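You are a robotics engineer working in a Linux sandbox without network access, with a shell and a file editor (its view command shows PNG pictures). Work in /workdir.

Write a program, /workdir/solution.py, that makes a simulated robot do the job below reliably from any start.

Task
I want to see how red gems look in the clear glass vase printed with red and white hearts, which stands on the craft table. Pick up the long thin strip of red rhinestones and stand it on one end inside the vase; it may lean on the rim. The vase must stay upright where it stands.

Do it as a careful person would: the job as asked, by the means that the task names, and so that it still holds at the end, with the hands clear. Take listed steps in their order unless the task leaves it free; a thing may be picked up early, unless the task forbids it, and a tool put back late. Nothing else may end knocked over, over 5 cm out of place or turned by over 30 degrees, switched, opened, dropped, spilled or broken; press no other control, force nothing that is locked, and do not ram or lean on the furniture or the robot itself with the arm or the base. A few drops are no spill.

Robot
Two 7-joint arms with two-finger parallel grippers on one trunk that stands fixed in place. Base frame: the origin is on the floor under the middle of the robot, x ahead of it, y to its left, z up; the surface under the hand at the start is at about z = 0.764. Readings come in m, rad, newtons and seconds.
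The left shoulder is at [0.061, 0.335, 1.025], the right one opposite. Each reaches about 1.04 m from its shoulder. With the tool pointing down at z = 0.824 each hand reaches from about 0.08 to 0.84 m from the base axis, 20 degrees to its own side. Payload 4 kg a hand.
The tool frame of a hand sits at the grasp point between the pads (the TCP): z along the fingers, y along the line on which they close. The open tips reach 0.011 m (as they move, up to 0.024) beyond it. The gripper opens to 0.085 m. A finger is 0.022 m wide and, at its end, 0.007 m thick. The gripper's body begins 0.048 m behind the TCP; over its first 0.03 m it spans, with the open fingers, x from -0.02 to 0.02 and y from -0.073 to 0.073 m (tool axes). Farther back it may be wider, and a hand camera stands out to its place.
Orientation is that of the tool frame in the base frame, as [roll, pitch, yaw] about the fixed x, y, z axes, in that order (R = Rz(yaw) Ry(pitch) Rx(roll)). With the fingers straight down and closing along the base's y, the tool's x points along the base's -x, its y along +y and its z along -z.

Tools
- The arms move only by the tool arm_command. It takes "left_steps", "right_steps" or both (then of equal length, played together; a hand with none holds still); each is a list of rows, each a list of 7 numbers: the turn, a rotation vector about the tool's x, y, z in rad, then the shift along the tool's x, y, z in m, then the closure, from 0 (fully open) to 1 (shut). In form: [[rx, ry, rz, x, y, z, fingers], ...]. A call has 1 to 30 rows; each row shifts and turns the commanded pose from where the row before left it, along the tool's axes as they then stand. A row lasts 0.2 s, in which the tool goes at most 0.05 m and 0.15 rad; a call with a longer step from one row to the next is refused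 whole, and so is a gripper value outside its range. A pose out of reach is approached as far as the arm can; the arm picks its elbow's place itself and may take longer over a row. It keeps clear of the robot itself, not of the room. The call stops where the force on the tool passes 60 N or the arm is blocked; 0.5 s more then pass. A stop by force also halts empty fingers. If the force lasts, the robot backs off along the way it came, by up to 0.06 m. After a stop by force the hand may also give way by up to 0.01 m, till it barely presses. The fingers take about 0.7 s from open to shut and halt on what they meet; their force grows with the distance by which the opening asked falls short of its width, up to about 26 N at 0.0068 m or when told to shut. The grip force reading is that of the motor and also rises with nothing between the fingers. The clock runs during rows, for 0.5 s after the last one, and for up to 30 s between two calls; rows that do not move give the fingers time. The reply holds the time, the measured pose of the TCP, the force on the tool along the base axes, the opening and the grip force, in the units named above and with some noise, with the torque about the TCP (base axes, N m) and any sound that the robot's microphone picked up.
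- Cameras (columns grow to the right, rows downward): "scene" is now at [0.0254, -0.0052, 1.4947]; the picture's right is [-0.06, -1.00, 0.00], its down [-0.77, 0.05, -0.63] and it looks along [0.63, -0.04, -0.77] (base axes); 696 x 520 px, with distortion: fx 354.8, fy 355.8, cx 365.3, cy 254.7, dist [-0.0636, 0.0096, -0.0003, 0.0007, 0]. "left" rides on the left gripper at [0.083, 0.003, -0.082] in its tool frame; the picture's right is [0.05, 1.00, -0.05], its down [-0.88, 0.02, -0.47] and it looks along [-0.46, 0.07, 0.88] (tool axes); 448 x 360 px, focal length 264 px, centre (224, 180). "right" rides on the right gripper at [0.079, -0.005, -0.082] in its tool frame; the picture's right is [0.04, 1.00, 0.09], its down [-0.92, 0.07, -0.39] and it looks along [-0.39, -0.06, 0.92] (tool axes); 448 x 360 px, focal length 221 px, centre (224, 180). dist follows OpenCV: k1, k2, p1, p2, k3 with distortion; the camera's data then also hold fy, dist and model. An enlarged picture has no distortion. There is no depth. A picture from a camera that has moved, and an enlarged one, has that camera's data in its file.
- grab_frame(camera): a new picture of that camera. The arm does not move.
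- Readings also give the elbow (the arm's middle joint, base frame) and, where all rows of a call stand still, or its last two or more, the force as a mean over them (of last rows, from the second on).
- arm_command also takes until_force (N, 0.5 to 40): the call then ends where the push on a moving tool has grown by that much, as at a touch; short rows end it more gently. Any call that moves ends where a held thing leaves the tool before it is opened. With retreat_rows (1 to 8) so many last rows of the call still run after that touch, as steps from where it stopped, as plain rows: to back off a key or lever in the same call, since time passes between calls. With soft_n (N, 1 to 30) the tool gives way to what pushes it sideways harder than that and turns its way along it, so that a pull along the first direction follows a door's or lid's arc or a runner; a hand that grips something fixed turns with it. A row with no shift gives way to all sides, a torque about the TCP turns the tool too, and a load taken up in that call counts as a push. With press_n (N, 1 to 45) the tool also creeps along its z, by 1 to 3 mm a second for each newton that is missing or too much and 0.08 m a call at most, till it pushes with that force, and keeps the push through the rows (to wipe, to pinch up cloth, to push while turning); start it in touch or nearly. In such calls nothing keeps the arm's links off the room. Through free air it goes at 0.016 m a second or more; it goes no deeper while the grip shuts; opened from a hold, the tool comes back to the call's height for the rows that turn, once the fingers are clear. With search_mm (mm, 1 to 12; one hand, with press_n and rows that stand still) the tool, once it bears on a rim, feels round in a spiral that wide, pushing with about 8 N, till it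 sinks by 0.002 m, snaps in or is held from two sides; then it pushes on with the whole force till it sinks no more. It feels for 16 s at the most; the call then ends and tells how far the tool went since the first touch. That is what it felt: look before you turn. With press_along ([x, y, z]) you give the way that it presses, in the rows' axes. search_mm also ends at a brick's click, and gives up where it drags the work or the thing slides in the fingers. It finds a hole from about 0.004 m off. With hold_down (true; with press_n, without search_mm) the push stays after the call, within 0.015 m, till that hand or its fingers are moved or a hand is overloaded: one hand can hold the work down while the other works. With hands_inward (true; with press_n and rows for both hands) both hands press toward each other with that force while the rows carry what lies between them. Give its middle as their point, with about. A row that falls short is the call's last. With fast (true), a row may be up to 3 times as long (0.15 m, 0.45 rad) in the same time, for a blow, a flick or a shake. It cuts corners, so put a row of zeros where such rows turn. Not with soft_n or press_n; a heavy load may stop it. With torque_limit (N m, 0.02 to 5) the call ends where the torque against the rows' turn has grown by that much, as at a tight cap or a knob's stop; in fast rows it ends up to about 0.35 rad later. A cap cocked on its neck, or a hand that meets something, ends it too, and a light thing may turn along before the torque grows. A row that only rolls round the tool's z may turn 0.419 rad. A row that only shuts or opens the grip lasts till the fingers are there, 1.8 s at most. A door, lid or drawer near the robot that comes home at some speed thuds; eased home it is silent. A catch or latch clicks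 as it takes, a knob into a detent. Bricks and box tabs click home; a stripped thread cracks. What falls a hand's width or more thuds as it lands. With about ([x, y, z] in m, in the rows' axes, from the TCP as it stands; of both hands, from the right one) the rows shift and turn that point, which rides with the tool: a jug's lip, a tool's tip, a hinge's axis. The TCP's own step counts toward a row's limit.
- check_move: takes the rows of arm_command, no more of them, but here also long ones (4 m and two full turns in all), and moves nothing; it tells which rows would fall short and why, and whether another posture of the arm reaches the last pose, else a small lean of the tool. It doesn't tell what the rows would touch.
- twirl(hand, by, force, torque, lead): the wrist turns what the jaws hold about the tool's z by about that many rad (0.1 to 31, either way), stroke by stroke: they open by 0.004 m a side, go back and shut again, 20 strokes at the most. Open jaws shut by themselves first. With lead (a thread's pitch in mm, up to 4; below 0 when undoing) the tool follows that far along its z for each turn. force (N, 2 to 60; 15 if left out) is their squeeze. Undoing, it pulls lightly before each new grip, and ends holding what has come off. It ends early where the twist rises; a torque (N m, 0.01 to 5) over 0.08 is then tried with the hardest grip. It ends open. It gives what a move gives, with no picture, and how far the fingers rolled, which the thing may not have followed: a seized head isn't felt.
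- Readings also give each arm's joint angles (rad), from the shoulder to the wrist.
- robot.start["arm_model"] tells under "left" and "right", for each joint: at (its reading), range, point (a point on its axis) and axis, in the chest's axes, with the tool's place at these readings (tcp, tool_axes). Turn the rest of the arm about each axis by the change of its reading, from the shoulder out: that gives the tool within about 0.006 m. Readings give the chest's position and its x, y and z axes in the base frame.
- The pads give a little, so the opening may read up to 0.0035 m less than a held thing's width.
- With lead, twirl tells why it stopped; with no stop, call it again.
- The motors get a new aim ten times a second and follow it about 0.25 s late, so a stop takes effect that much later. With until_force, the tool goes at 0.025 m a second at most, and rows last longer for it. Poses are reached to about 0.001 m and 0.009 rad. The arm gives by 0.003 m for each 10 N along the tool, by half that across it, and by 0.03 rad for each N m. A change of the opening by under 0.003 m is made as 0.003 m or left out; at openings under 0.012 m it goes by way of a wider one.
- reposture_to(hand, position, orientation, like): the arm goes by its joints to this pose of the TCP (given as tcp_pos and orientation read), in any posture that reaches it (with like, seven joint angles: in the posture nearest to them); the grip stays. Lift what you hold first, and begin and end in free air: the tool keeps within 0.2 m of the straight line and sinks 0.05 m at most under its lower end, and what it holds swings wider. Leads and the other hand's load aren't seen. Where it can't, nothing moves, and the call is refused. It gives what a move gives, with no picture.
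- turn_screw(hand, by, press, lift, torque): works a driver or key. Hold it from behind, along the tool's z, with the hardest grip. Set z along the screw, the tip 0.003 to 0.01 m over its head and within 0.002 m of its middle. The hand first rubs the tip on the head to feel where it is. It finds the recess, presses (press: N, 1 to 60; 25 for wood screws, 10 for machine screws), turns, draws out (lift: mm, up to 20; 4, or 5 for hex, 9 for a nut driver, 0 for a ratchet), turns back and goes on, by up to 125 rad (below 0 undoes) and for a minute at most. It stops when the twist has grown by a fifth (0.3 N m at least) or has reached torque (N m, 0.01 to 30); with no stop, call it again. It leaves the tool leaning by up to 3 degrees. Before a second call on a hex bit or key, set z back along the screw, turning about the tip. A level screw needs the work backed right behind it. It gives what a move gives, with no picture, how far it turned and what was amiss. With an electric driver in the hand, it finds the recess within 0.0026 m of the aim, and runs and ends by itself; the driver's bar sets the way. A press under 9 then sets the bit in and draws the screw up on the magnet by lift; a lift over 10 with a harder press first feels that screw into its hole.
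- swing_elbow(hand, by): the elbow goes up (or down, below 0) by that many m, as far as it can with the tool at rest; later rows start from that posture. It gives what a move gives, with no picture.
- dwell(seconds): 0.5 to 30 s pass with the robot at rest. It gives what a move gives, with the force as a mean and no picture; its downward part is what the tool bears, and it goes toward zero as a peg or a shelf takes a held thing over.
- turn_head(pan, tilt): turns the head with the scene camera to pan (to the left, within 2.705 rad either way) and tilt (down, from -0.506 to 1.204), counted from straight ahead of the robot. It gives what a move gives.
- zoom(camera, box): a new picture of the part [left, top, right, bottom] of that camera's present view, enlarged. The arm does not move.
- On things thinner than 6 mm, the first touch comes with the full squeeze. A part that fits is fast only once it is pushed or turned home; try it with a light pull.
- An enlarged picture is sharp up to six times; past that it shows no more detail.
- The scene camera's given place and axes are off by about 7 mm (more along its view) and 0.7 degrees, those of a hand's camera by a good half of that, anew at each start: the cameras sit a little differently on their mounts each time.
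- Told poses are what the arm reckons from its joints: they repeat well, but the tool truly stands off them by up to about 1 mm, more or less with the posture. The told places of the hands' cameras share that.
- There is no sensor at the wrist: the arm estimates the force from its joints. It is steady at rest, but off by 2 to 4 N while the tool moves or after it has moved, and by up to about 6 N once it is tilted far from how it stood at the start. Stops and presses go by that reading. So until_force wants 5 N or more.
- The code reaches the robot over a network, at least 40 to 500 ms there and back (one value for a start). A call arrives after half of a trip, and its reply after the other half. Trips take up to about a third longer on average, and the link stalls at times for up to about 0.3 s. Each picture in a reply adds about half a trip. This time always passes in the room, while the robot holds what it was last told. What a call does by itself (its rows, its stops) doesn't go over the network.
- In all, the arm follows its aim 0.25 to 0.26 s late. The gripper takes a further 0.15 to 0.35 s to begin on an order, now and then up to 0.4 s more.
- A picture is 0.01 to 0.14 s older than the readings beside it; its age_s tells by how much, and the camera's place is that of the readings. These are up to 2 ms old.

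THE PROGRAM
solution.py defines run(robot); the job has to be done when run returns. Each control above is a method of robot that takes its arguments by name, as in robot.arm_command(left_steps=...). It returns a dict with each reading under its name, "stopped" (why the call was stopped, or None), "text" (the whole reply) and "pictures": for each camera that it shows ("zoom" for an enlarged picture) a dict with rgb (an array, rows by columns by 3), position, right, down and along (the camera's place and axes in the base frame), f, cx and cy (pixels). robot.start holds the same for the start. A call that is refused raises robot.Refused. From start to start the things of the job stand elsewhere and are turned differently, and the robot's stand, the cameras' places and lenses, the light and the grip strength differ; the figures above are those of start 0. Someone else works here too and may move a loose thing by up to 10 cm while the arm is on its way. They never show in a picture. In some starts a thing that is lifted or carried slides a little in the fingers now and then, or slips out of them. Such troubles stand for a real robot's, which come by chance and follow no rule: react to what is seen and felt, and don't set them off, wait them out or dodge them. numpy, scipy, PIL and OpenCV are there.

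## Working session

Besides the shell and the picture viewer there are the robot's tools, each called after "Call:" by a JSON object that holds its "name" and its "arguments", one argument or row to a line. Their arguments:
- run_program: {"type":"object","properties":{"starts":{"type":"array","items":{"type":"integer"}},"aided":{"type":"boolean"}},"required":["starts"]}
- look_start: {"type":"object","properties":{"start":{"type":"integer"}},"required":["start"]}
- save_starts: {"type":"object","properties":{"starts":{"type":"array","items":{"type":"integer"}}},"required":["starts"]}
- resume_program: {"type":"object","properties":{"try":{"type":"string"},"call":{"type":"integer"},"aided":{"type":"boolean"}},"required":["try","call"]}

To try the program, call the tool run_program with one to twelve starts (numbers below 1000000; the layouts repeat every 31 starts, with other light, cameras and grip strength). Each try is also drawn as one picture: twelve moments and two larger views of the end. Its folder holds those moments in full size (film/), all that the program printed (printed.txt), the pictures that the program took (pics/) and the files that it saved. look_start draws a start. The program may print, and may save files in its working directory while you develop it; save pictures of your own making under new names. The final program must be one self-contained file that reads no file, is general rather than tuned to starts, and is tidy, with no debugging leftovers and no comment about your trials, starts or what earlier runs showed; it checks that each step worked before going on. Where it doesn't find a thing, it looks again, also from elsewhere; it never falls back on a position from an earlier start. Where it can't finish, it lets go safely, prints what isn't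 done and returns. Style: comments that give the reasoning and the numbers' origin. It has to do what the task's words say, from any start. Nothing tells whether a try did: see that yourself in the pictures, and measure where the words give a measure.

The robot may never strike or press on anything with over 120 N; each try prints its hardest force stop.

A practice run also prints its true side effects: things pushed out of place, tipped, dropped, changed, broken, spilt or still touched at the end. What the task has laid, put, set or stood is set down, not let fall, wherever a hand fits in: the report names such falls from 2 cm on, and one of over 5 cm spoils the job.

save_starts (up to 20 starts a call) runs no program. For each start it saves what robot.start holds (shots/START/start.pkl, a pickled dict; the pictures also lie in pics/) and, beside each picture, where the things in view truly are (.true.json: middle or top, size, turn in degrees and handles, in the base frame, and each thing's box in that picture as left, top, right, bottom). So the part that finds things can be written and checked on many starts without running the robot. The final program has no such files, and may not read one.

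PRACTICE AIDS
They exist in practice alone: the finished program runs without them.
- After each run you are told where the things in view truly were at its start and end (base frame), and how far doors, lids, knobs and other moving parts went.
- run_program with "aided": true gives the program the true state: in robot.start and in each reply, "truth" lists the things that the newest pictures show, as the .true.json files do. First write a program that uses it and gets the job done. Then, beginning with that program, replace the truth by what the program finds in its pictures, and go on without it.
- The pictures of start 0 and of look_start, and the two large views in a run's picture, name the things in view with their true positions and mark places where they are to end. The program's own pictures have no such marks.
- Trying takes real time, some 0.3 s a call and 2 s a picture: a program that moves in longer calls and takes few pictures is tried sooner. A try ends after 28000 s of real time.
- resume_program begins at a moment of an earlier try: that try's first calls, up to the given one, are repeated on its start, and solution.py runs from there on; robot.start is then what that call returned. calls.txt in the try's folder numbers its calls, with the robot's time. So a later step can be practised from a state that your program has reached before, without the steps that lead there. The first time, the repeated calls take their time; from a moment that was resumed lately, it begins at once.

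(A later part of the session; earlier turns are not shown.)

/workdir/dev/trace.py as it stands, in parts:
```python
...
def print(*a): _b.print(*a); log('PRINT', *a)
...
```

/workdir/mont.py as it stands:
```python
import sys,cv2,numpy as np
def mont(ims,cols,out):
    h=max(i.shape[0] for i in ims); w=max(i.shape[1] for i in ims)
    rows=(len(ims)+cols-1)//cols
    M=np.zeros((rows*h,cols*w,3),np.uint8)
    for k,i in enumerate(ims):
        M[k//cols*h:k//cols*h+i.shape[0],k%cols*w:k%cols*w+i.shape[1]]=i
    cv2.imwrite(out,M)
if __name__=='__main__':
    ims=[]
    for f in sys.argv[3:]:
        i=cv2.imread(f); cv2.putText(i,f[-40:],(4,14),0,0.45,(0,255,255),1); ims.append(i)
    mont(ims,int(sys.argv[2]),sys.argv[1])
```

Call:
{"name": "run_program", "arguments": {
  "starts": [155,157,159,163,164,166,169,179,180,181,182,185]
}}

```text
start 155: the program ran to its end; ended at 76 s after 39 calls; force stops 0; side effects: none; picture: runs/024_start155/film.png
truly, at the start (base frame, m): rhinestone strip middle [0.625, -0.15, 0.765], turned 174.0 degrees; heart print vase middle [0.938, 0.012, 0.837], turned -169.0 degrees
truly, at the end (base frame, m): rhinestone strip middle [0.932, 0.037, 0.892], turned 103.0 degrees; heart print vase middle [0.938, 0.012, 0.837], turned -169.0 degrees; gem bowl middle [0.88, 0.198, 0.803], turned -65.0 degrees; teaspoon middle [0.712, 0.235, 0.771], turned 16.0 degrees; white paper sheet middle [0.782, 0.4, 0.764], its own corners [[0.638, 0.502, 0.764], [0.647, 0.287, 0.764], [0.926, 0.299, 0.764], [0.916, 0.514, 0.764]], 100% lying open; white paper strip middle [0.698, 0.056, 0.764], its own corners [[0.647, 0.198, 0.764], [0.625, -0.076, 0.764], [0.75, -0.086, 0.764], [0.772, 0.188, 0.764]], 100%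 lying open; paint dish middle [0.982, 0.346, 0.777], turned -138.0 degrees; LED tea light middle [1.074, 0.264, 0.781], turned -46.0 degrees; LED tea light middle [1.06, 0.129, 0.781], turned -138.0 degrees; jar lid middle [1.13, 0.161, 0.83], turned -106.0 degrees; large wooden heart middle [1.032, 0.435, 0.767], turned -82.0 degrees; sponge middle [0.718, 0.576, 0.78]
truly, parts that move: butterfly box flap turns from 0 (shut) to 95 (open) degrees: -0 at the start, -0 to -0 on the way, -0 at the end; butterfly box lid turns from 0 (shut) to 115 (open) degrees: -0 at the start, -0 to -0 on the way, -0 at the end
Done: the strip stands in the vase.

start 157: the program ran to its end; ended at 102 s after 57 calls; force stops 0; side effects: none; picture: runs/024_start157/film.png
truly, at the start (base frame, m): rhinestone strip middle [0.785, -0.186, 0.758], turned -3.0 degrees; heart print vase middle [0.911, 0.073, 0.829], turned -83.0 degrees
truly, at the end (base frame, m): rhinestone strip middle [0.9, 0.097, 0.882], turned -68.0 degrees; heart print vase middle [0.911, 0.073, 0.829], turned -83.0 degrees; teaspoon middle [0.707, 0.25, 0.764], turned 18.0 degrees; white paper sheet middle [0.741, 0.409, 0.757], its own corners [[0.593, 0.505, 0.757], [0.611, 0.29, 0.757], [0.889, 0.313, 0.757], [0.871, 0.529, 0.757]], 100% lying open; gem bowl middle [0.864, 0.21, 0.796], turned -131.0 degrees; white paper strip middle [0.671, 0.062, 0.757], its own corners [[0.614, 0.202, 0.757], [0.603, -0.073, 0.757], [0.728, -0.078, 0.757], [0.739, 0.197, 0.757]], 100% lying open; sponge middle [0.67, 0.582, 0.773]; paint dish middle [0.968, 0.306, 0.77], turned -92.0 degrees; flat back gem middle [0.856, 0.581, 0.763], turned 140.0 degrees; LED tea light middle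 [1.017, 0.148, 0.774], turned -64.0 degrees; large wooden heart middle [0.981, 0.434, 0.759], turned -69.0 degrees; gem tray middle [0.88, 0.589, 0.763], turned -88.0 degrees; flat back gem middle [0.862, 0.604, 0.763], turned 103.0 degrees; LED tea light middle [1.014, 0.218, 0.774], turned -109.0 degrees; rinse cup middle [1.06, 0.348, 0.799], turned -35.0 degrees
truly, parts that move: butterfly box flap turns from 0 (shut) to 95 (open) degrees: -0 at the start, -0 to -0 on the way, -0 at the end; butterfly box lid turns from 0 (shut) to 115 (open) degrees: -0 at the start, -0 to -0 on the way, -0 at the end; bead case lid turns from 0 (shut) to 130 (open) degrees: -0 at the start, -0 to -0 on the way, -0 at the end; rose print box flap turns from 0 (shut) to 95 (open) degrees: 0 at the start, 0 to 0 on the way, 0 at the end
Done: the strip stands in the vase.

start 159: the program ran to its end; ended at 84 s after 38 calls; force stops 0; side effects: none; picture: runs/024_start159/film.png
truly, at the start (base frame, m): rhinestone strip middle [0.651, -0.095, 0.762], turned 29.0 degrees; heart print vase middle [0.894, 0.126, 0.833], turned 174.0 degrees
truly, at the end (base frame, m): rhinestone strip middle [0.886, 0.151, 0.889], turned -72.0 degrees; heart print vase middle [0.894, 0.126, 0.833], turned 174.0 degrees; teaspoon middle [0.693, 0.333, 0.768], turned 13.0 degrees; gem bowl middle [0.844, 0.31, 0.8], turned -34.0 degrees; white paper sheet middle [0.721, 0.511, 0.761], its own corners [[0.565, 0.593, 0.761], [0.601, 0.38, 0.761], [0.876, 0.428, 0.761], [0.84, 0.641, 0.761]], 100% lying open; white paper strip middle [0.682, 0.158, 0.761], its own corners [[0.613, 0.293, 0.761], [0.626, 0.018, 0.761], [0.751, 0.024, 0.761], [0.738, 0.299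, 0.761]], 100% lying open; paint dish middle [0.921, 0.465, 0.774], turned -102.0 degrees; LED tea light middle [0.975, 0.282, 0.778], turned -64.0 degrees; paint brush middle [0.8, -0.144, 0.765], turned -20.0 degrees; sponge middle [0.635, 0.677, 0.777]; rinse cup middle [1.049, 0.438, 0.803], turned -46.0 degrees; string art plaque middle [0.779, -0.279, 0.918], turned 180.0 degrees; LED tea light middle [1.033, 0.333, 0.778], turned -126.0 degrees; flat back gem middle [0.84, 0.676, 0.768], turned -40.0 degrees; large wooden heart middle [0.971, 0.567, 0.764], turned -25.0 degrees; butterfly box flap middle [0.798, -0.233, 0.816], turned to -0.0 degrees (shut 0.0, open 95.0)
truly, parts that move: easel strut turns from 0 (shut) to 45 (open) degrees: 45.2 at the start, 45.2 to 45.2 on the way, 45.2 at the end; butterfly box flap turns from 0 (shut) to 95 (open) degrees: -0 at the start, -0 to -0 on the way, -0 at the end; butterfly box lid turns from 0 (shut) to 115 (open) degrees: -0 at the start, -0 to -0 on the way, -0 at the end
Done: the strip stands in the vase.

start 163: the program ran to its end; ended at 74 s after 38 calls; force stops 0; side effects: none; picture: runs/024_start163/film.png
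truly, at the start (base frame, m): rhinestone strip middle [0.586, -0.18, 0.753], turned 168.0 degrees; heart print vase middle [0.903, -0.24, 0.825], turned 153.0 degrees; white paper strip middle [0.646, 0.001, 0.752], its own corners [[0.609, 0.147, 0.752], [0.561, -0.124, 0.752], [0.684, -0.146, 0.752], [0.732, 0.125, 0.752]], 100% lying open
truly, at the end (base frame, m): rhinestone strip middle [0.903, -0.214, 0.881], turned 77.0 degrees; heart print vase middle [0.903, -0.24, 0.825], turned 153.0 degrees; string art plaque middle [0.644, -0.448, 0.907], turned 167.0 degrees; butterfly box flap middle [0.673, -0.406, 0.808], turned to -0.0 degrees (shut 0.0, open 95.0); paint brush middle [0.682, -0.341, 0.756], turned 6.0 degrees; nozzle cap middle [1.01, -0.378, 0.862], turned -90.0 degrees; white paper strip middle [0.646, 0.001, 0.752], its own corners [[0.609, 0.147, 0.752], [0.561, -0.124, 0.752], [0.684, -0.146, 0.752], [0.732, 0.125, 0.752]], 100% lying open; round bead case middle [0.812, -0.533, 0.894], turned -96.0 degrees; butterfly box lid middle [0.665, -0.48, 0.838], turned to -0.0 degrees (shut 0.0, open 115.0); bead case lid middle [0.809, -0.557, 0.914], turned to -0.0 degrees (shut 0.0, open 130.0); wild flower box lid middle [0.925, -0.542, 0.931], turned 174.0 degrees; gem bowl middle [0.85, 0.106, 0.791], turned -147.0 degrees; rose print box flap middle [0.962, -0.448, 0.825], turned to 0.0 degrees (shut 0.0, open 95.0); bottle cap middle [1.019, -0.489, 0.939], turned -132.0 degrees; glue bottle middle [1.01, -0.378, 0.804], turned -90.0 degrees; teaspoon middle [0.725, 0.182, 0.759], turned 13.0 degrees
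truly, parts that move: butterfly box flap turns from 0 (shut) to 95 (open) degrees: -0 at the start, -0 to -0 on the way, -0 at the end; butterfly box lid turns from 0 (shut) to 115 (open) degrees: -0 at the start, -0 to -0 on the way, -0 at the end; bead case lid turns from 0 (shut) to 130 (open) degrees: -0 at the start, -0 to -0 on the way, -0 at the end; rose print box flap turns from 0 (shut) to 95 (open) degrees: 0 at the start, 0 to 0 on the way, 0 at the end; rose print box lid turns from 0 (shut) to 115 (open) degrees: -0 at the start, -0 to -0 on the way, -0 at the end
Done: the strip stands in the vase.

start 164: the program ran to its end; ended at 70 s after 34 calls; force stops 0; side effects: none; picture: runs/024_start164/film.png
truly, at the start (base frame, m): rhinestone strip middle [0.83, -0.114, 0.759], turned 174.0 degrees; heart print vase middle [0.913, 0.035, 0.831], turned -58.0 degrees
truly, at the end (base frame, m): rhinestone strip middle [0.908, 0.066, 0.894], turned 108.0 degrees; heart print vase middle [0.913, 0.035, 0.831], turned -58.0 degrees; gem bowl middle [0.876, 0.213, 0.797], turned -84.0 degrees; teaspoon middle [0.741, 0.278, 0.765], turned 10.0 degrees; white paper strip middle [0.696, 0.082, 0.758], its own corners [[0.644, 0.224, 0.758], [0.624, -0.051, 0.758], [0.748, -0.06, 0.758], [0.769, 0.214, 0.758]], 100% lying open; white paper sheet middle [0.778, 0.427, 0.758], its own corners [[0.633, 0.528, 0.758], [0.644, 0.312, 0.758], [0.922, 0.325, 0.758], [0.912, 0.541, 0.758]], 100% lying open; paint dish middle [0.97, 0.325, 0.771], turned -117.0 degrees; LED tea light middle [1.007, 0.141, 0.776], turned -87.0 degrees; rinse cup middle [1.074, 0.342, 0.801], turned -54.0 degrees; LED tea light middle [1.067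, 0.233, 0.776], turned -99.0 degrees; paint brush middle [0.827, -0.241, 0.762], turned -25.0 degrees; jar lid middle [1.112, 0.165, 0.825], turned -115.0 degrees
truly, parts that move: easel strut turns from 0 (shut) to 45 (open) degrees: 45.2 at the start, 45.2 to 45.2 on the way, 45.2 at the end; butterfly box flap turns from 0 (shut) to 95 (open) degrees: -0 at the start, -0 to -0 on the way, -0 at the end; butterfly box lid turns from 0 (shut) to 115 (open) degrees: -0 at the start, -0 to -0 on the way, -0 at the end; bead case lid turns from 0 (shut) to 130 (open) degrees: -0 at the start, -0 to -0 on the way, -0 at the end; rose print box flap turns from 0 (shut) to 95 (open) degrees: 0 at the start, 0 to 0 on the way, 0 at the end
Done: the strip stands in the vase.

start 166: the program ran to its end; ended at 70 s after 34 calls; force stops 0; side effects: none; picture: runs/024_start166/film.png
truly, at the start (base frame, m): rhinestone strip middle [0.587, -0.127, 0.753], turned -41.0 degrees; heart print vase middle [0.86, -0.109, 0.824], turned 79.0 degrees; string art plaque middle [0.691, -0.319, 0.906], turned 179.0 degrees; easel strut middle [0.69, -0.355, 0.883], turned to 45.2 degrees (shut 0.0, open 45.0)
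truly, at the end (base frame, m): rhinestone strip middle [0.85, -0.085, 0.88], turned -77.0 degrees; heart print vase middle [0.86, -0.109, 0.824], turned 79.0 degrees; string art plaque middle [0.691, -0.319, 0.906], turned 179.0 degrees; gem bowl middle [0.78, 0.275, 0.791], turned -51.0 degrees; butterfly box flap middle [0.712, -0.272, 0.807], turned to -0.0 degrees (shut 0.0, open 95.0); white paper strip middle [0.603, 0.121, 0.752], its own corners [[0.537, 0.257, 0.752], [0.545, -0.018, 0.752], [0.67, -0.015, 0.752], [0.662, 0.26, 0.752]], 100% lying open; paint brush middle [0.768, -0.195, 0.755], turned -5.0 degrees; teaspoon middle [0.648, 0.331, 0.758], turned 8.0 degrees; butterfly box lid middle [0.719, -0.346, 0.837], turned to -0.0 degrees (shut 0.0, open 115.0); round bead case middle [0.873, -0.368, 0.891], turned -84.0 degrees; bead case lid middle [0.875, -0.391, 0.909], turned to -0.0 degrees (shut 0.0, open 130.0); nozzle cap middle [1.025, -0.166, 0.861], turned -56.0 degrees; wild flower box lid middle [0.985, -0.354, 0.927], turned -174.0 degrees; butterfly box middle [0.719, -0.345, 0.793], turned -174.0 degrees; LED tea light middle [0.934, 0.194, 0.769], turned -49.0 degrees; rose print box flap middle [1.003, -0.255, 0.824], turned to 0.0 degrees (shut 0.0, open 95.0)
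truly, parts that move: easel strut turns from 0 (shut) to 45 (open) degrees: 45.2 at the start, 45.2 to 45.2 on the way, 45.2 at the end; butterfly box flap turns from 0 (shut) to 95 (open) degrees: -0 at the start, -0 to -0 on the way, -0 at the end; butterfly box lid turns from 0 (shut) to 115 (open) degrees: -0 at the start, -0 to -0 on the way, -0 at the end; bead case lid turns from 0 (shut) to 130 (open) degrees: -0 at the start, -0 to -0 on the way, -0 at the end; rose print box flap turns from 0 (shut) to 95 (open) degrees: 0 at the start, 0 to 0 on the way, 0 at the end; rose print box lid turns from 0 (shut) to 115 (open) degrees: -0 at the start, -0 to -0 on the way, -0 at the end
Done: the strip stands in the vase.

start 169: the program ran to its end; ended at 122 s after 59 calls; force stops 0; side effects: none; picture: runs/024_start169/film.png
truly, at the start (base frame, m): rhinestone strip middle [0.623, -0.124, 0.76], turned -136.0 degrees; heart print vase middle [0.901, -0.084, 0.831], turned -8.0 degrees; string art plaque middle [0.729, -0.284, 0.912], turned 173.0 degrees; easel strut middle [0.724, -0.32, 0.89], turned to 45.2 degrees (shut 0.0, open 45.0)
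truly, at the end (base frame, m): rhinestone strip middle [0.897, -0.058, 0.887], turned 97.0 degrees; heart print vase middle [0.901, -0.084, 0.831], turned -8.0 degrees; string art plaque middle [0.729, -0.284, 0.912], turned 173.0 degrees; gem bowl middle [0.833, 0.274, 0.798], turned -31.0 degrees; white paper strip middle [0.658, 0.128, 0.759], its own corners [[0.593, 0.264, 0.759], [0.598, -0.011, 0.759], [0.723, -0.009, 0.759], [0.718, 0.266, 0.759]], 100% lying open; butterfly box flap middle [0.754, -0.24, 0.814], turned to -0.0 degrees (shut 0.0, open 95.0); teaspoon middle [0.704, 0.338, 0.766], turned 7.0 degrees; paint brush middle [0.786, -0.184, 0.763], turned -4.0 degrees; butterfly box lid middle [0.754, -0.314, 0.844], turned to -0.0 degrees (shut 0.0, open 115.0); round bead case middle [0.924, -0.364, 0.899], turned -85.0 degrees; butterfly box middle [0.754, -0.313, 0.8], turned 180.0 degrees; LED tea light middle [0.999, 0.246, 0.776], turned -131.0 degrees; bead case lid middle [0.926, -0.387, 0.918], turned to -0.0 degrees (shut 0.0, open 130.0); LED tea light middle [1.005, 0.316, 0.776], turned -98.0 degrees; wild flower box lid middle [1.036, -0.351, 0.938], turned -175.0 degrees; paint dish middle [0.901, 0.44, 0.772], turned -68.0 degrees
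truly, parts that move: easel strut turns from 0 (shut) to 45 (open) degrees: 45.2 at the start, 45.2 to 45.2 on the way, 45.2 at the end; butterfly box lid turns from 0 (shut) to 115 (open) degrees: -0 at the start, -0 to -0 on the way, -0 at the end; butterfly box flap turns from 0 (shut) to 95 (open) degrees: -0 at the start, -0 to -0 on the way, -0 at the end; bead case lid turns from 0 (shut) to 130 (open) degrees: -0 at the start, -0 to -0 on the way, -0 at the end; rose print box flap turns from 0 (shut) to 95 (open) degrees: 0 at the start, 0 to 0 on the way, 0 at the end; rose print box lid turns from 0 (shut) to 115 (open) degrees: -0 at the start, -0 to -0 on the way, -0 at the end
Done: the strip stands in the vase.

start 179: the program ran to its end; ended at 72 s after 38 calls; force stops 0; side effects: none; picture: runs/024_start179/film.png
truly, at the start (base frame, m): rhinestone strip middle [0.627, -0.13, 0.753], turned -32.0 degrees; heart print vase middle [1.02, -0.01, 0.824], turned -177.0 degrees; string art plaque middle [0.737, -0.33, 0.904], turned 173.0 degrees
truly, at the end (base frame, m): rhinestone strip middle [1.016, 0.015, 0.88], turned -75.0 degrees; heart print vase middle [1.02, -0.01, 0.824], turned -177.0 degrees; gem bowl middle [0.868, 0.257, 0.791], turned -89.0 degrees; teaspoon middle [0.754, 0.331, 0.758], turned 4.0 degrees; LED tea light middle [0.968, 0.176, 0.769], turned -49.0 degrees; white paper strip middle [0.695, 0.125, 0.752], its own corners [[0.638, 0.264, 0.752], [0.627, -0.01, 0.752], [0.752, -0.015, 0.752], [0.763, 0.259, 0.752]], 100% lying open; paint dish middle [0.957, 0.405, 0.765], turned -130.0 degrees; nozzle cap middle [1.098, -0.185, 0.861], turned -98.0 degrees; LED tea light middle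 [1.071, 0.261, 0.769], turned -42.0 degrees; white paper sheet middle [0.764, 0.472, 0.752], its own corners [[0.617, 0.568, 0.752], [0.634, 0.353, 0.752], [0.912, 0.376, 0.752], [0.895, 0.591, 0.752]], 100% lying open; rinse cup middle [1.092, 0.385, 0.794], turned -63.0 degrees; string art plaque middle [0.737, -0.33, 0.904], turned 173.0 degrees; glue bottle middle [1.098, -0.185, 0.803], turned -98.0 degrees; round bead case middle [0.912, -0.361, 0.892], turned -93.0 degrees; bottle cap middle [1.116, -0.306, 0.938], turned -129.0 degrees; rose print box flap middle [1.057, -0.269, 0.824], turned to 0.0 degrees (shut 0.0, open 95.0)
truly, parts that move: easel strut turns from 0 (shut) to 45 (open) degrees: 45.2 at the start, 45.2 to 45.2 on the way, 45.2 at the end; butterfly box flap turns from 0 (shut) to 95 (open) degrees: -0 at the start, -0 to -0 on the way, -0 at the end; butterfly box lid turns from 0 (shut) to 115 (open) degrees: -0 at the start, -0 to -0 on the way, -0 at the end; bead case lid turns from 0 (shut) to 130 (open) degrees: -0 at the start, -0 to -0 on the way, -0 at the end; rose print box flap turns from 0 (shut) to 95 (open) degrees: 0 at the start, 0 to 0 on the way, 0 at the end; rose print box lid turns from 0 (shut) to 115 (open) degrees: -0 at the start, -0 to -0 on the way, -0 at the end
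Done: the strip stands in the vase.

start 180: the program ran to its end; ended at 87 s after 34 calls; force stops 0; side effects: none; picture: runs/024_start180/film.png
truly, at the start (base frame, m): rhinestone strip middle [0.689, -0.096, 0.757], turned -20.0 degrees; heart print vase middle [0.958, -0.144, 0.829], turned -144.0 degrees
truly, at the end (base frame, m): rhinestone strip middle [0.966, -0.12, 0.884], turned -106.0 degrees; heart print vase middle [0.958, -0.144, 0.829], turned -144.0 degrees; string art plaque middle [0.772, -0.328, 0.917], turned -179.0 degrees; butterfly box flap middle [0.791, -0.282, 0.812], turned to -0.0 degrees (shut 0.0, open 95.0); easel strut middle [0.772, -0.368, 0.892], turned to 45.2 degrees (shut 0.0, open 45.0); butterfly box lid middle [0.801, -0.355, 0.841], turned to -0.0 degrees (shut 0.0, open 115.0); gem bowl middle [0.883, 0.253, 0.795], turned -28.0 degrees; paint brush middle [0.812, -0.234, 0.76], turned 10.0 degrees; nozzle cap middle [1.094, -0.179, 0.865], turned -107.0 degrees; white paper strip middle [0.712, 0.111, 0.756], its own corners [[0.654, 0.25, 0.756], [0.646, -0.025, 0.756], [0.771, -0.028, 0.756], [0.778, 0.247, 0.756]], 100% lying open; teaspoon middle [0.712, 0.289, 0.763], turned -3.0 degrees; round bead case middle [0.955, -0.41, 0.896], turned -87.0 degrees; bead case lid middle [0.956, -0.434, 0.915], turned to -0.0 degrees (shut 0.0, open 130.0); butterfly box middle [0.801, -0.354, 0.798], turned -172.0 degrees; glue bottle middle [1.094, -0.179, 0.807], turned -107.0 degrees; LED tea light middle [0.995, 0.183, 0.773], turned -42.0 degrees
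truly, parts that move: easel strut turns from 0 (shut) to 45 (open) degrees: 45.2 at the start, 45.2 to 45.2 on the way, 45.2 at the end; butterfly box flap turns from 0 (shut) to 95 (open) degrees: -0 at the start, -0 to -0 on the way, -0 at the end; butterfly box lid turns from 0 (shut) to 115 (open) degrees: -0 at the start, -0 to -0 on the way, -0 at the end; bead case lid turns from 0 (shut) to 130 (open) degrees: -0 at the start, -0 to -0 on the way, -0 at the end; rose print box flap turns from 0 (shut) to 95 (open) degrees: 0 at the start, 0 to 0 on the way, 0 at the end; rose print box lid turns from 0 (shut) to 115 (open) degrees: -0 at the start, -0 to -0 on the way, -0 at the end
Done: the strip stands in the vase.

start 181: the program ran to its end; ended at 105 s after 44 calls; force stops 0; side effects: none; picture: runs/024_start181/film.png
truly, at the start (base frame, m): rhinestone strip middle [0.553, -0.224, 0.767], turned 18.0 degrees; heart print vase middle [0.961, -0.001, 0.839], turned -74.0 degrees; string art plaque middle [0.634, -0.35, 0.922], turned 174.0 degrees; white paper strip middle [0.585, 0.107, 0.766], its own corners [[0.524, 0.246, 0.766], [0.521, -0.029, 0.766], [0.646, -0.031, 0.766], [0.649, 0.244, 0.766]], 100% lying open
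truly, at the end (base frame, m): rhinestone strip middle [0.955, 0.024, 0.895], turned -80.0 degrees; heart print vase middle [0.961, -0.001, 0.839], turned -74.0 degrees; gem bowl middle [0.757, 0.242, 0.805], turned -57.0 degrees; jar lid middle [0.96, 0.213, 0.832], turned -86.0 degrees; LED tea light middle [0.884, 0.21, 0.783], turned -83.0 degrees; teaspoon middle [0.638, 0.316, 0.773], turned 5.0 degrees; paint dish middle [0.895, 0.379, 0.779], turned -57.0 degrees; pearl bead jar middle [0.96, 0.213, 0.801], turned -86.0 degrees; LED tea light middle [0.947, 0.296, 0.783], turned -80.0 degrees; rinse cup middle [1.031, 0.351, 0.809], turned -143.0 degrees; white paper sheet middle [0.645, 0.456, 0.766], its own corners [[0.494, 0.548, 0.766], [0.518, 0.334, 0.766], [0.795, 0.364, 0.766], [0.772, 0.579, 0.766]], 100% lying open; large wooden heart middle [0.888, 0.496, 0.769], turned -79.0 degrees; nozzle cap middle [1.046, -0.214, 0.875], turned -59.0 degrees; white paper strip middle [0.585, 0.107, 0.766], its own corners [[0.524, 0.246, 0.766], [0.521, -0.029, 0.766], [0.646, -0.031, 0.766], [0.649, 0.244, 0.766]], 100% lying open; mixing cup middle [1.041, 0.444, 0.789], turned -87.0 degrees; bottle cap middle [1.032, -0.315, 0.952], turned -123.0 degrees
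truly, parts that move: butterfly box lid turns from 0 (shut) to 115 (open) degrees: -0 at the start, -0 to -0 on the way, -0 at the end; butterfly box flap turns from 0 (shut) to 95 (open) degrees: -0 at the start, -0 to -0 on the way, -0 at the end; rose print box flap turns from 0 (shut) to 95 (open) degrees: 0 at the start, 0 to 0 on the way, 0 at the end
Done: the strip stands in the vase.

start 182: the program ran to its end; ended at 121 s after 55 calls; force stops 0; side effects: none; picture: runs/024_start182/film.png
truly, at the start (base frame, m): rhinestone strip middle [0.624, -0.115, 0.762], turned 2.0 degrees; heart print vase middle [0.602, -0.229, 0.834], turned 96.0 degrees; string art plaque middle [0.645, -0.397, 0.92], turned 168.0 degrees; easel strut middle [0.637, -0.435, 0.896], turned to 45.2 degrees (shut 0.0, open 45.0); butterfly box lid middle [0.667, -0.429, 0.846], turned to -0.0 degrees (shut 0.0, open 115.0); butterfly box flap middle [0.674, -0.355, 0.817], turned to -0.0 degrees (shut 0.0, open 95.0)
truly, at the end (base frame, m): rhinestone strip middle [0.607, -0.204, 0.89], turned -106.0 degrees; heart print vase middle [0.602, -0.229, 0.834], turned 96.0 degrees; string art plaque middle [0.645, -0.397, 0.92], turned 168.0 degrees; butterfly box flap middle [0.674, -0.355, 0.817], turned to -0.0 degrees (shut 0.0, open 95.0); butterfly box lid middle [0.667, -0.429, 0.846], turned to -0.0 degrees (shut 0.0, open 115.0); white paper strip middle [0.65, 0.051, 0.761], its own corners [[0.604, 0.195, 0.761], [0.571, -0.078, 0.761], [0.695, -0.093, 0.761], [0.728, 0.18, 0.761]], 100% lying open
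truly, parts that move: easel strut turns from 0 (shut) to 45 (open) degrees: 45.2 at the start, 45.2 to 45.2 on the way, 45.2 at the end; butterfly box lid turns from 0 (shut) to 115 (open) degrees: -0 at the start, -0 to -0 on the way, -0 at the end; butterfly box flap turns from 0 (shut) to 95 (open) degrees: -0 at the start, -0 to -0 on the way, -0 at the end; bead case lid turns from 0 (shut) to 130 (open) degrees: -0 at the start, -0 to -0 on the way, -0 at the end
Done: the strip stands in the vase.

start 185: the program ran to its end; ended at 69 s after 34 calls; force stops 0; side effects: none; picture: runs/024_start185/film.png
truly, at the start (base frame, m): rhinestone strip middle [0.784, -0.214, 0.771], turned -19.0 degrees; heart print vase middle [0.889, 0.038, 0.843], turned 102.0 degrees; string art plaque middle [0.742, -0.352, 0.933], turned 176.0 degrees
truly, at the end (base frame, m): rhinestone strip middle [0.883, 0.063, 0.898], turned -76.0 degrees; heart print vase middle [0.889, 0.038, 0.843], turned 102.0 degrees; teaspoon middle [0.703, 0.281, 0.777], turned 16.0 degrees; gem bowl middle [0.848, 0.23, 0.809], turned -91.0 degrees; white paper sheet middle [0.734, 0.439, 0.77], its own corners [[0.584, 0.531, 0.77], [0.607, 0.317, 0.77], [0.884, 0.346, 0.77], [0.861, 0.561, 0.77]], 100% lying open; white paper strip middle [0.673, 0.09, 0.77], its own corners [[0.613, 0.228, 0.77], [0.609, -0.047, 0.77], [0.734, -0.048, 0.77], [0.738, 0.227, 0.77]], 100% lying open; paint dish middle [0.932, 0.35, 0.783], turned -140.0 degrees; LED tea light middle [0.959, 0.149, 0.787], turned -76.0 degrees; LED tea light middle [1.032, 0.284, 0.787], turned -64.0 degrees; string art plaque middle [0.742, -0.352, 0.933], turned 176.0 degrees; sponge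 middle [0.66, 0.61, 0.786]; large wooden heart middle [0.972, 0.479, 0.773], turned -73.0 degrees
truly, parts that move: easel strut turns from 0 (shut) to 45 (open) degrees: 45.2 at the start, 45.2 to 45.2 on the way, 45.2 at the end; butterfly box flap turns from 0 (shut) to 95 (open) degrees: -0 at the start, -0 to -0 on the way, -0 at the end; butterfly box lid turns from 0 (shut) to 115 (open) degrees: -0 at the start, -0 to -0 on the way, -0 at the end; bead case lid turns from 0 (shut) to 130 (open) degrees: -0 at the start, -0 to -0 on the way, -0 at the end
Done: the strip stands in the vase.
```

```bash
cd /workdir && python3 mont.py /tmp/end.png 4 $(for d in runs/024_*; do ls $d/pics/*_zoom.png | tail -1; done); cmp solution.py runs/024_start185/solution.py && echo same; sed -n '/^class Job/,/def strip_views/p' solution.py | sed -n 30,125p; python3 - <<'E'
import ast,re
s=open('/workdir/solution.py').read(); t=ast.parse(s)
names=[n.name for n in ast.walk(t) if isinstance(n,(ast.FunctionDef,ast.ClassDef))]+re.findall(r'\b[A-Z][A-Z_]{2,}\b',s)
print('used once:',sorted({n for n in names if len(re.findall(r'\b'+n+r'\b',s))==1}))
E
```

```text
same
        half = size / 2 * min(1, lens["f"] / focal_length)
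        centre = np.clip(pixel, half, size - half)
        box = [round(float(edge)) for edge in (*(centre - half), *(centre + half))]
        return self.robot.zoom(camera=camera, box=box)["pictures"]["zoom"]

    # The vase

    def post_watcher(self):
        """Aim the left camera at the vase's mouth, from the left and about 35 degrees above."""
        lens, (position, axes) = self.grab("left"), self.watcher.pose()
        # It stands off farther for a vase on the right, to stay out of the right arm's way.
        aside = max(0.3, 0.23 - self.vase[1])
        camera = self.vase + [-0.2, aside, 0.19 + 0.7 * aside]
        look = unit(self.over(self.vase, VASE_HEIGHT) - camera)
        aimed = Rotation.align_vectors([look, level(np.cross(look, UP))],
                                       [axes.T @ lens["along"], [0, 1, 0]],
                                       weights=[100, 1])[0].as_matrix()
        near = self.watched is not None and np.linalg.norm(self.vase - self.watched) < 0.16
        go = self.watcher.move if near else self.watcher.reposture
        self.watched = self.empty_view = None
        go(camera - aimed @ axes.T @ (lens["position"] - position), aimed)
        # Its pictures are compared pixel by pixel, so the arm has to creep its last mm first.
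        self.robot.dwell(seconds=2)
        self.watched = self.vase

    def side_view(self):
        lens = self.robot.start["pictures"]["left"]
        # About a pixel per mm at the vase; the camera is 0.1 behind the TCP.
        distance = np.linalg.norm(self.watched + VASE_HEIGHT * UP - self.watcher.pose()[0])
        return self.zoom("left", (lens["cx"], lens["cy"]), 950 * (distance + 0.1))

    def sight_vase(self, picture):
        """Whether the picture clearly shows the vase upright, and its likeliest place."""
        # The search is wider than the 0.1 by which someone may have moved it.
        hearts, foot = find_hearts(picture, self.over(self.vase), 0.15)
        outline, foot = fit_vase_outline(picture, foot)
        # About half of the clear glass's outline shows as edges; clutter matches under a third.
        return outline > 0.33 and hearts + outline > 0.7, foot

    def watch_vase(self):
        """Follow the vase with the left camera; its picture, or None if it isn't there."""
        for _ in range(3):
            if self.watched is None or np.linalg.norm(self.vase - self.watched) > 0.05:
                self.post_watcher()
            picture = self.side_view()
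            clear, self.vase = self.sight_vase(picture)
            if np.linalg.norm(self.vase - self.watched) <= 0.05:
                return picture if clear else None
        return None

    def vase_guesses(self):
        """Places worth a close look: the last, those with hearts, then all within reach."""
        if self.vase is not None:
            yield self.vase
        for y in (0.0, -0.25, 0.25):
            # At this focal length a heart is 7 px wide, and a view spans 0.6 m.
            spot = self.over([0.85, y])
            pixel = project(self.robot.start["pictures"]["scene"], spot + VASE_HEIGHT / 2 * UP)
            score, foot = find_hearts(self.zoom("scene", pixel, 1200), spot, 0.35)
            # A flower print has red marks too, but also round the patch, which costs up to 0.5.
            if score > 0.65:
                yield foot
        for x in (0.9, 0.7):
            for y in (0.2, 0.0, -0.2):
                yield self.over([x, y])

    def locate_vase(self):
        for guess in self.vase_guesses():
            self.vase = guess
            picture = self.watch_vase()
            if picture is not None:
                return picture
        self.vase = None
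        raise Setback("the vase was not found")

    def strip_stands(self):
        """Find the upright vase: does the strip stand in it?"""
        picture = self.locate_vase()
        if self.empty_view is not None:
            # Even the strip's pale back differs from the white paper behind it by about 0.15.
            change = thin_change(picture, self.empty_view, self.vase, 0.15)
            if standing_score(picture, change, self.vase) > 0.5:
                return True
        # The printed hearts make a line red for up to three quarters of its length.
        return (self.was_over_vase
                and standing_score(picture, thin_red(picture, self.vase), self.vase) > 0.85)

    # The strip on the table

    def strip_views(self):
used once: ['INTER_LINEAR', 'INTER_NEAREST', 'MORPH_ELLIPSE', 'MORPH_OPEN', 'MORPH_TOPHAT']
```

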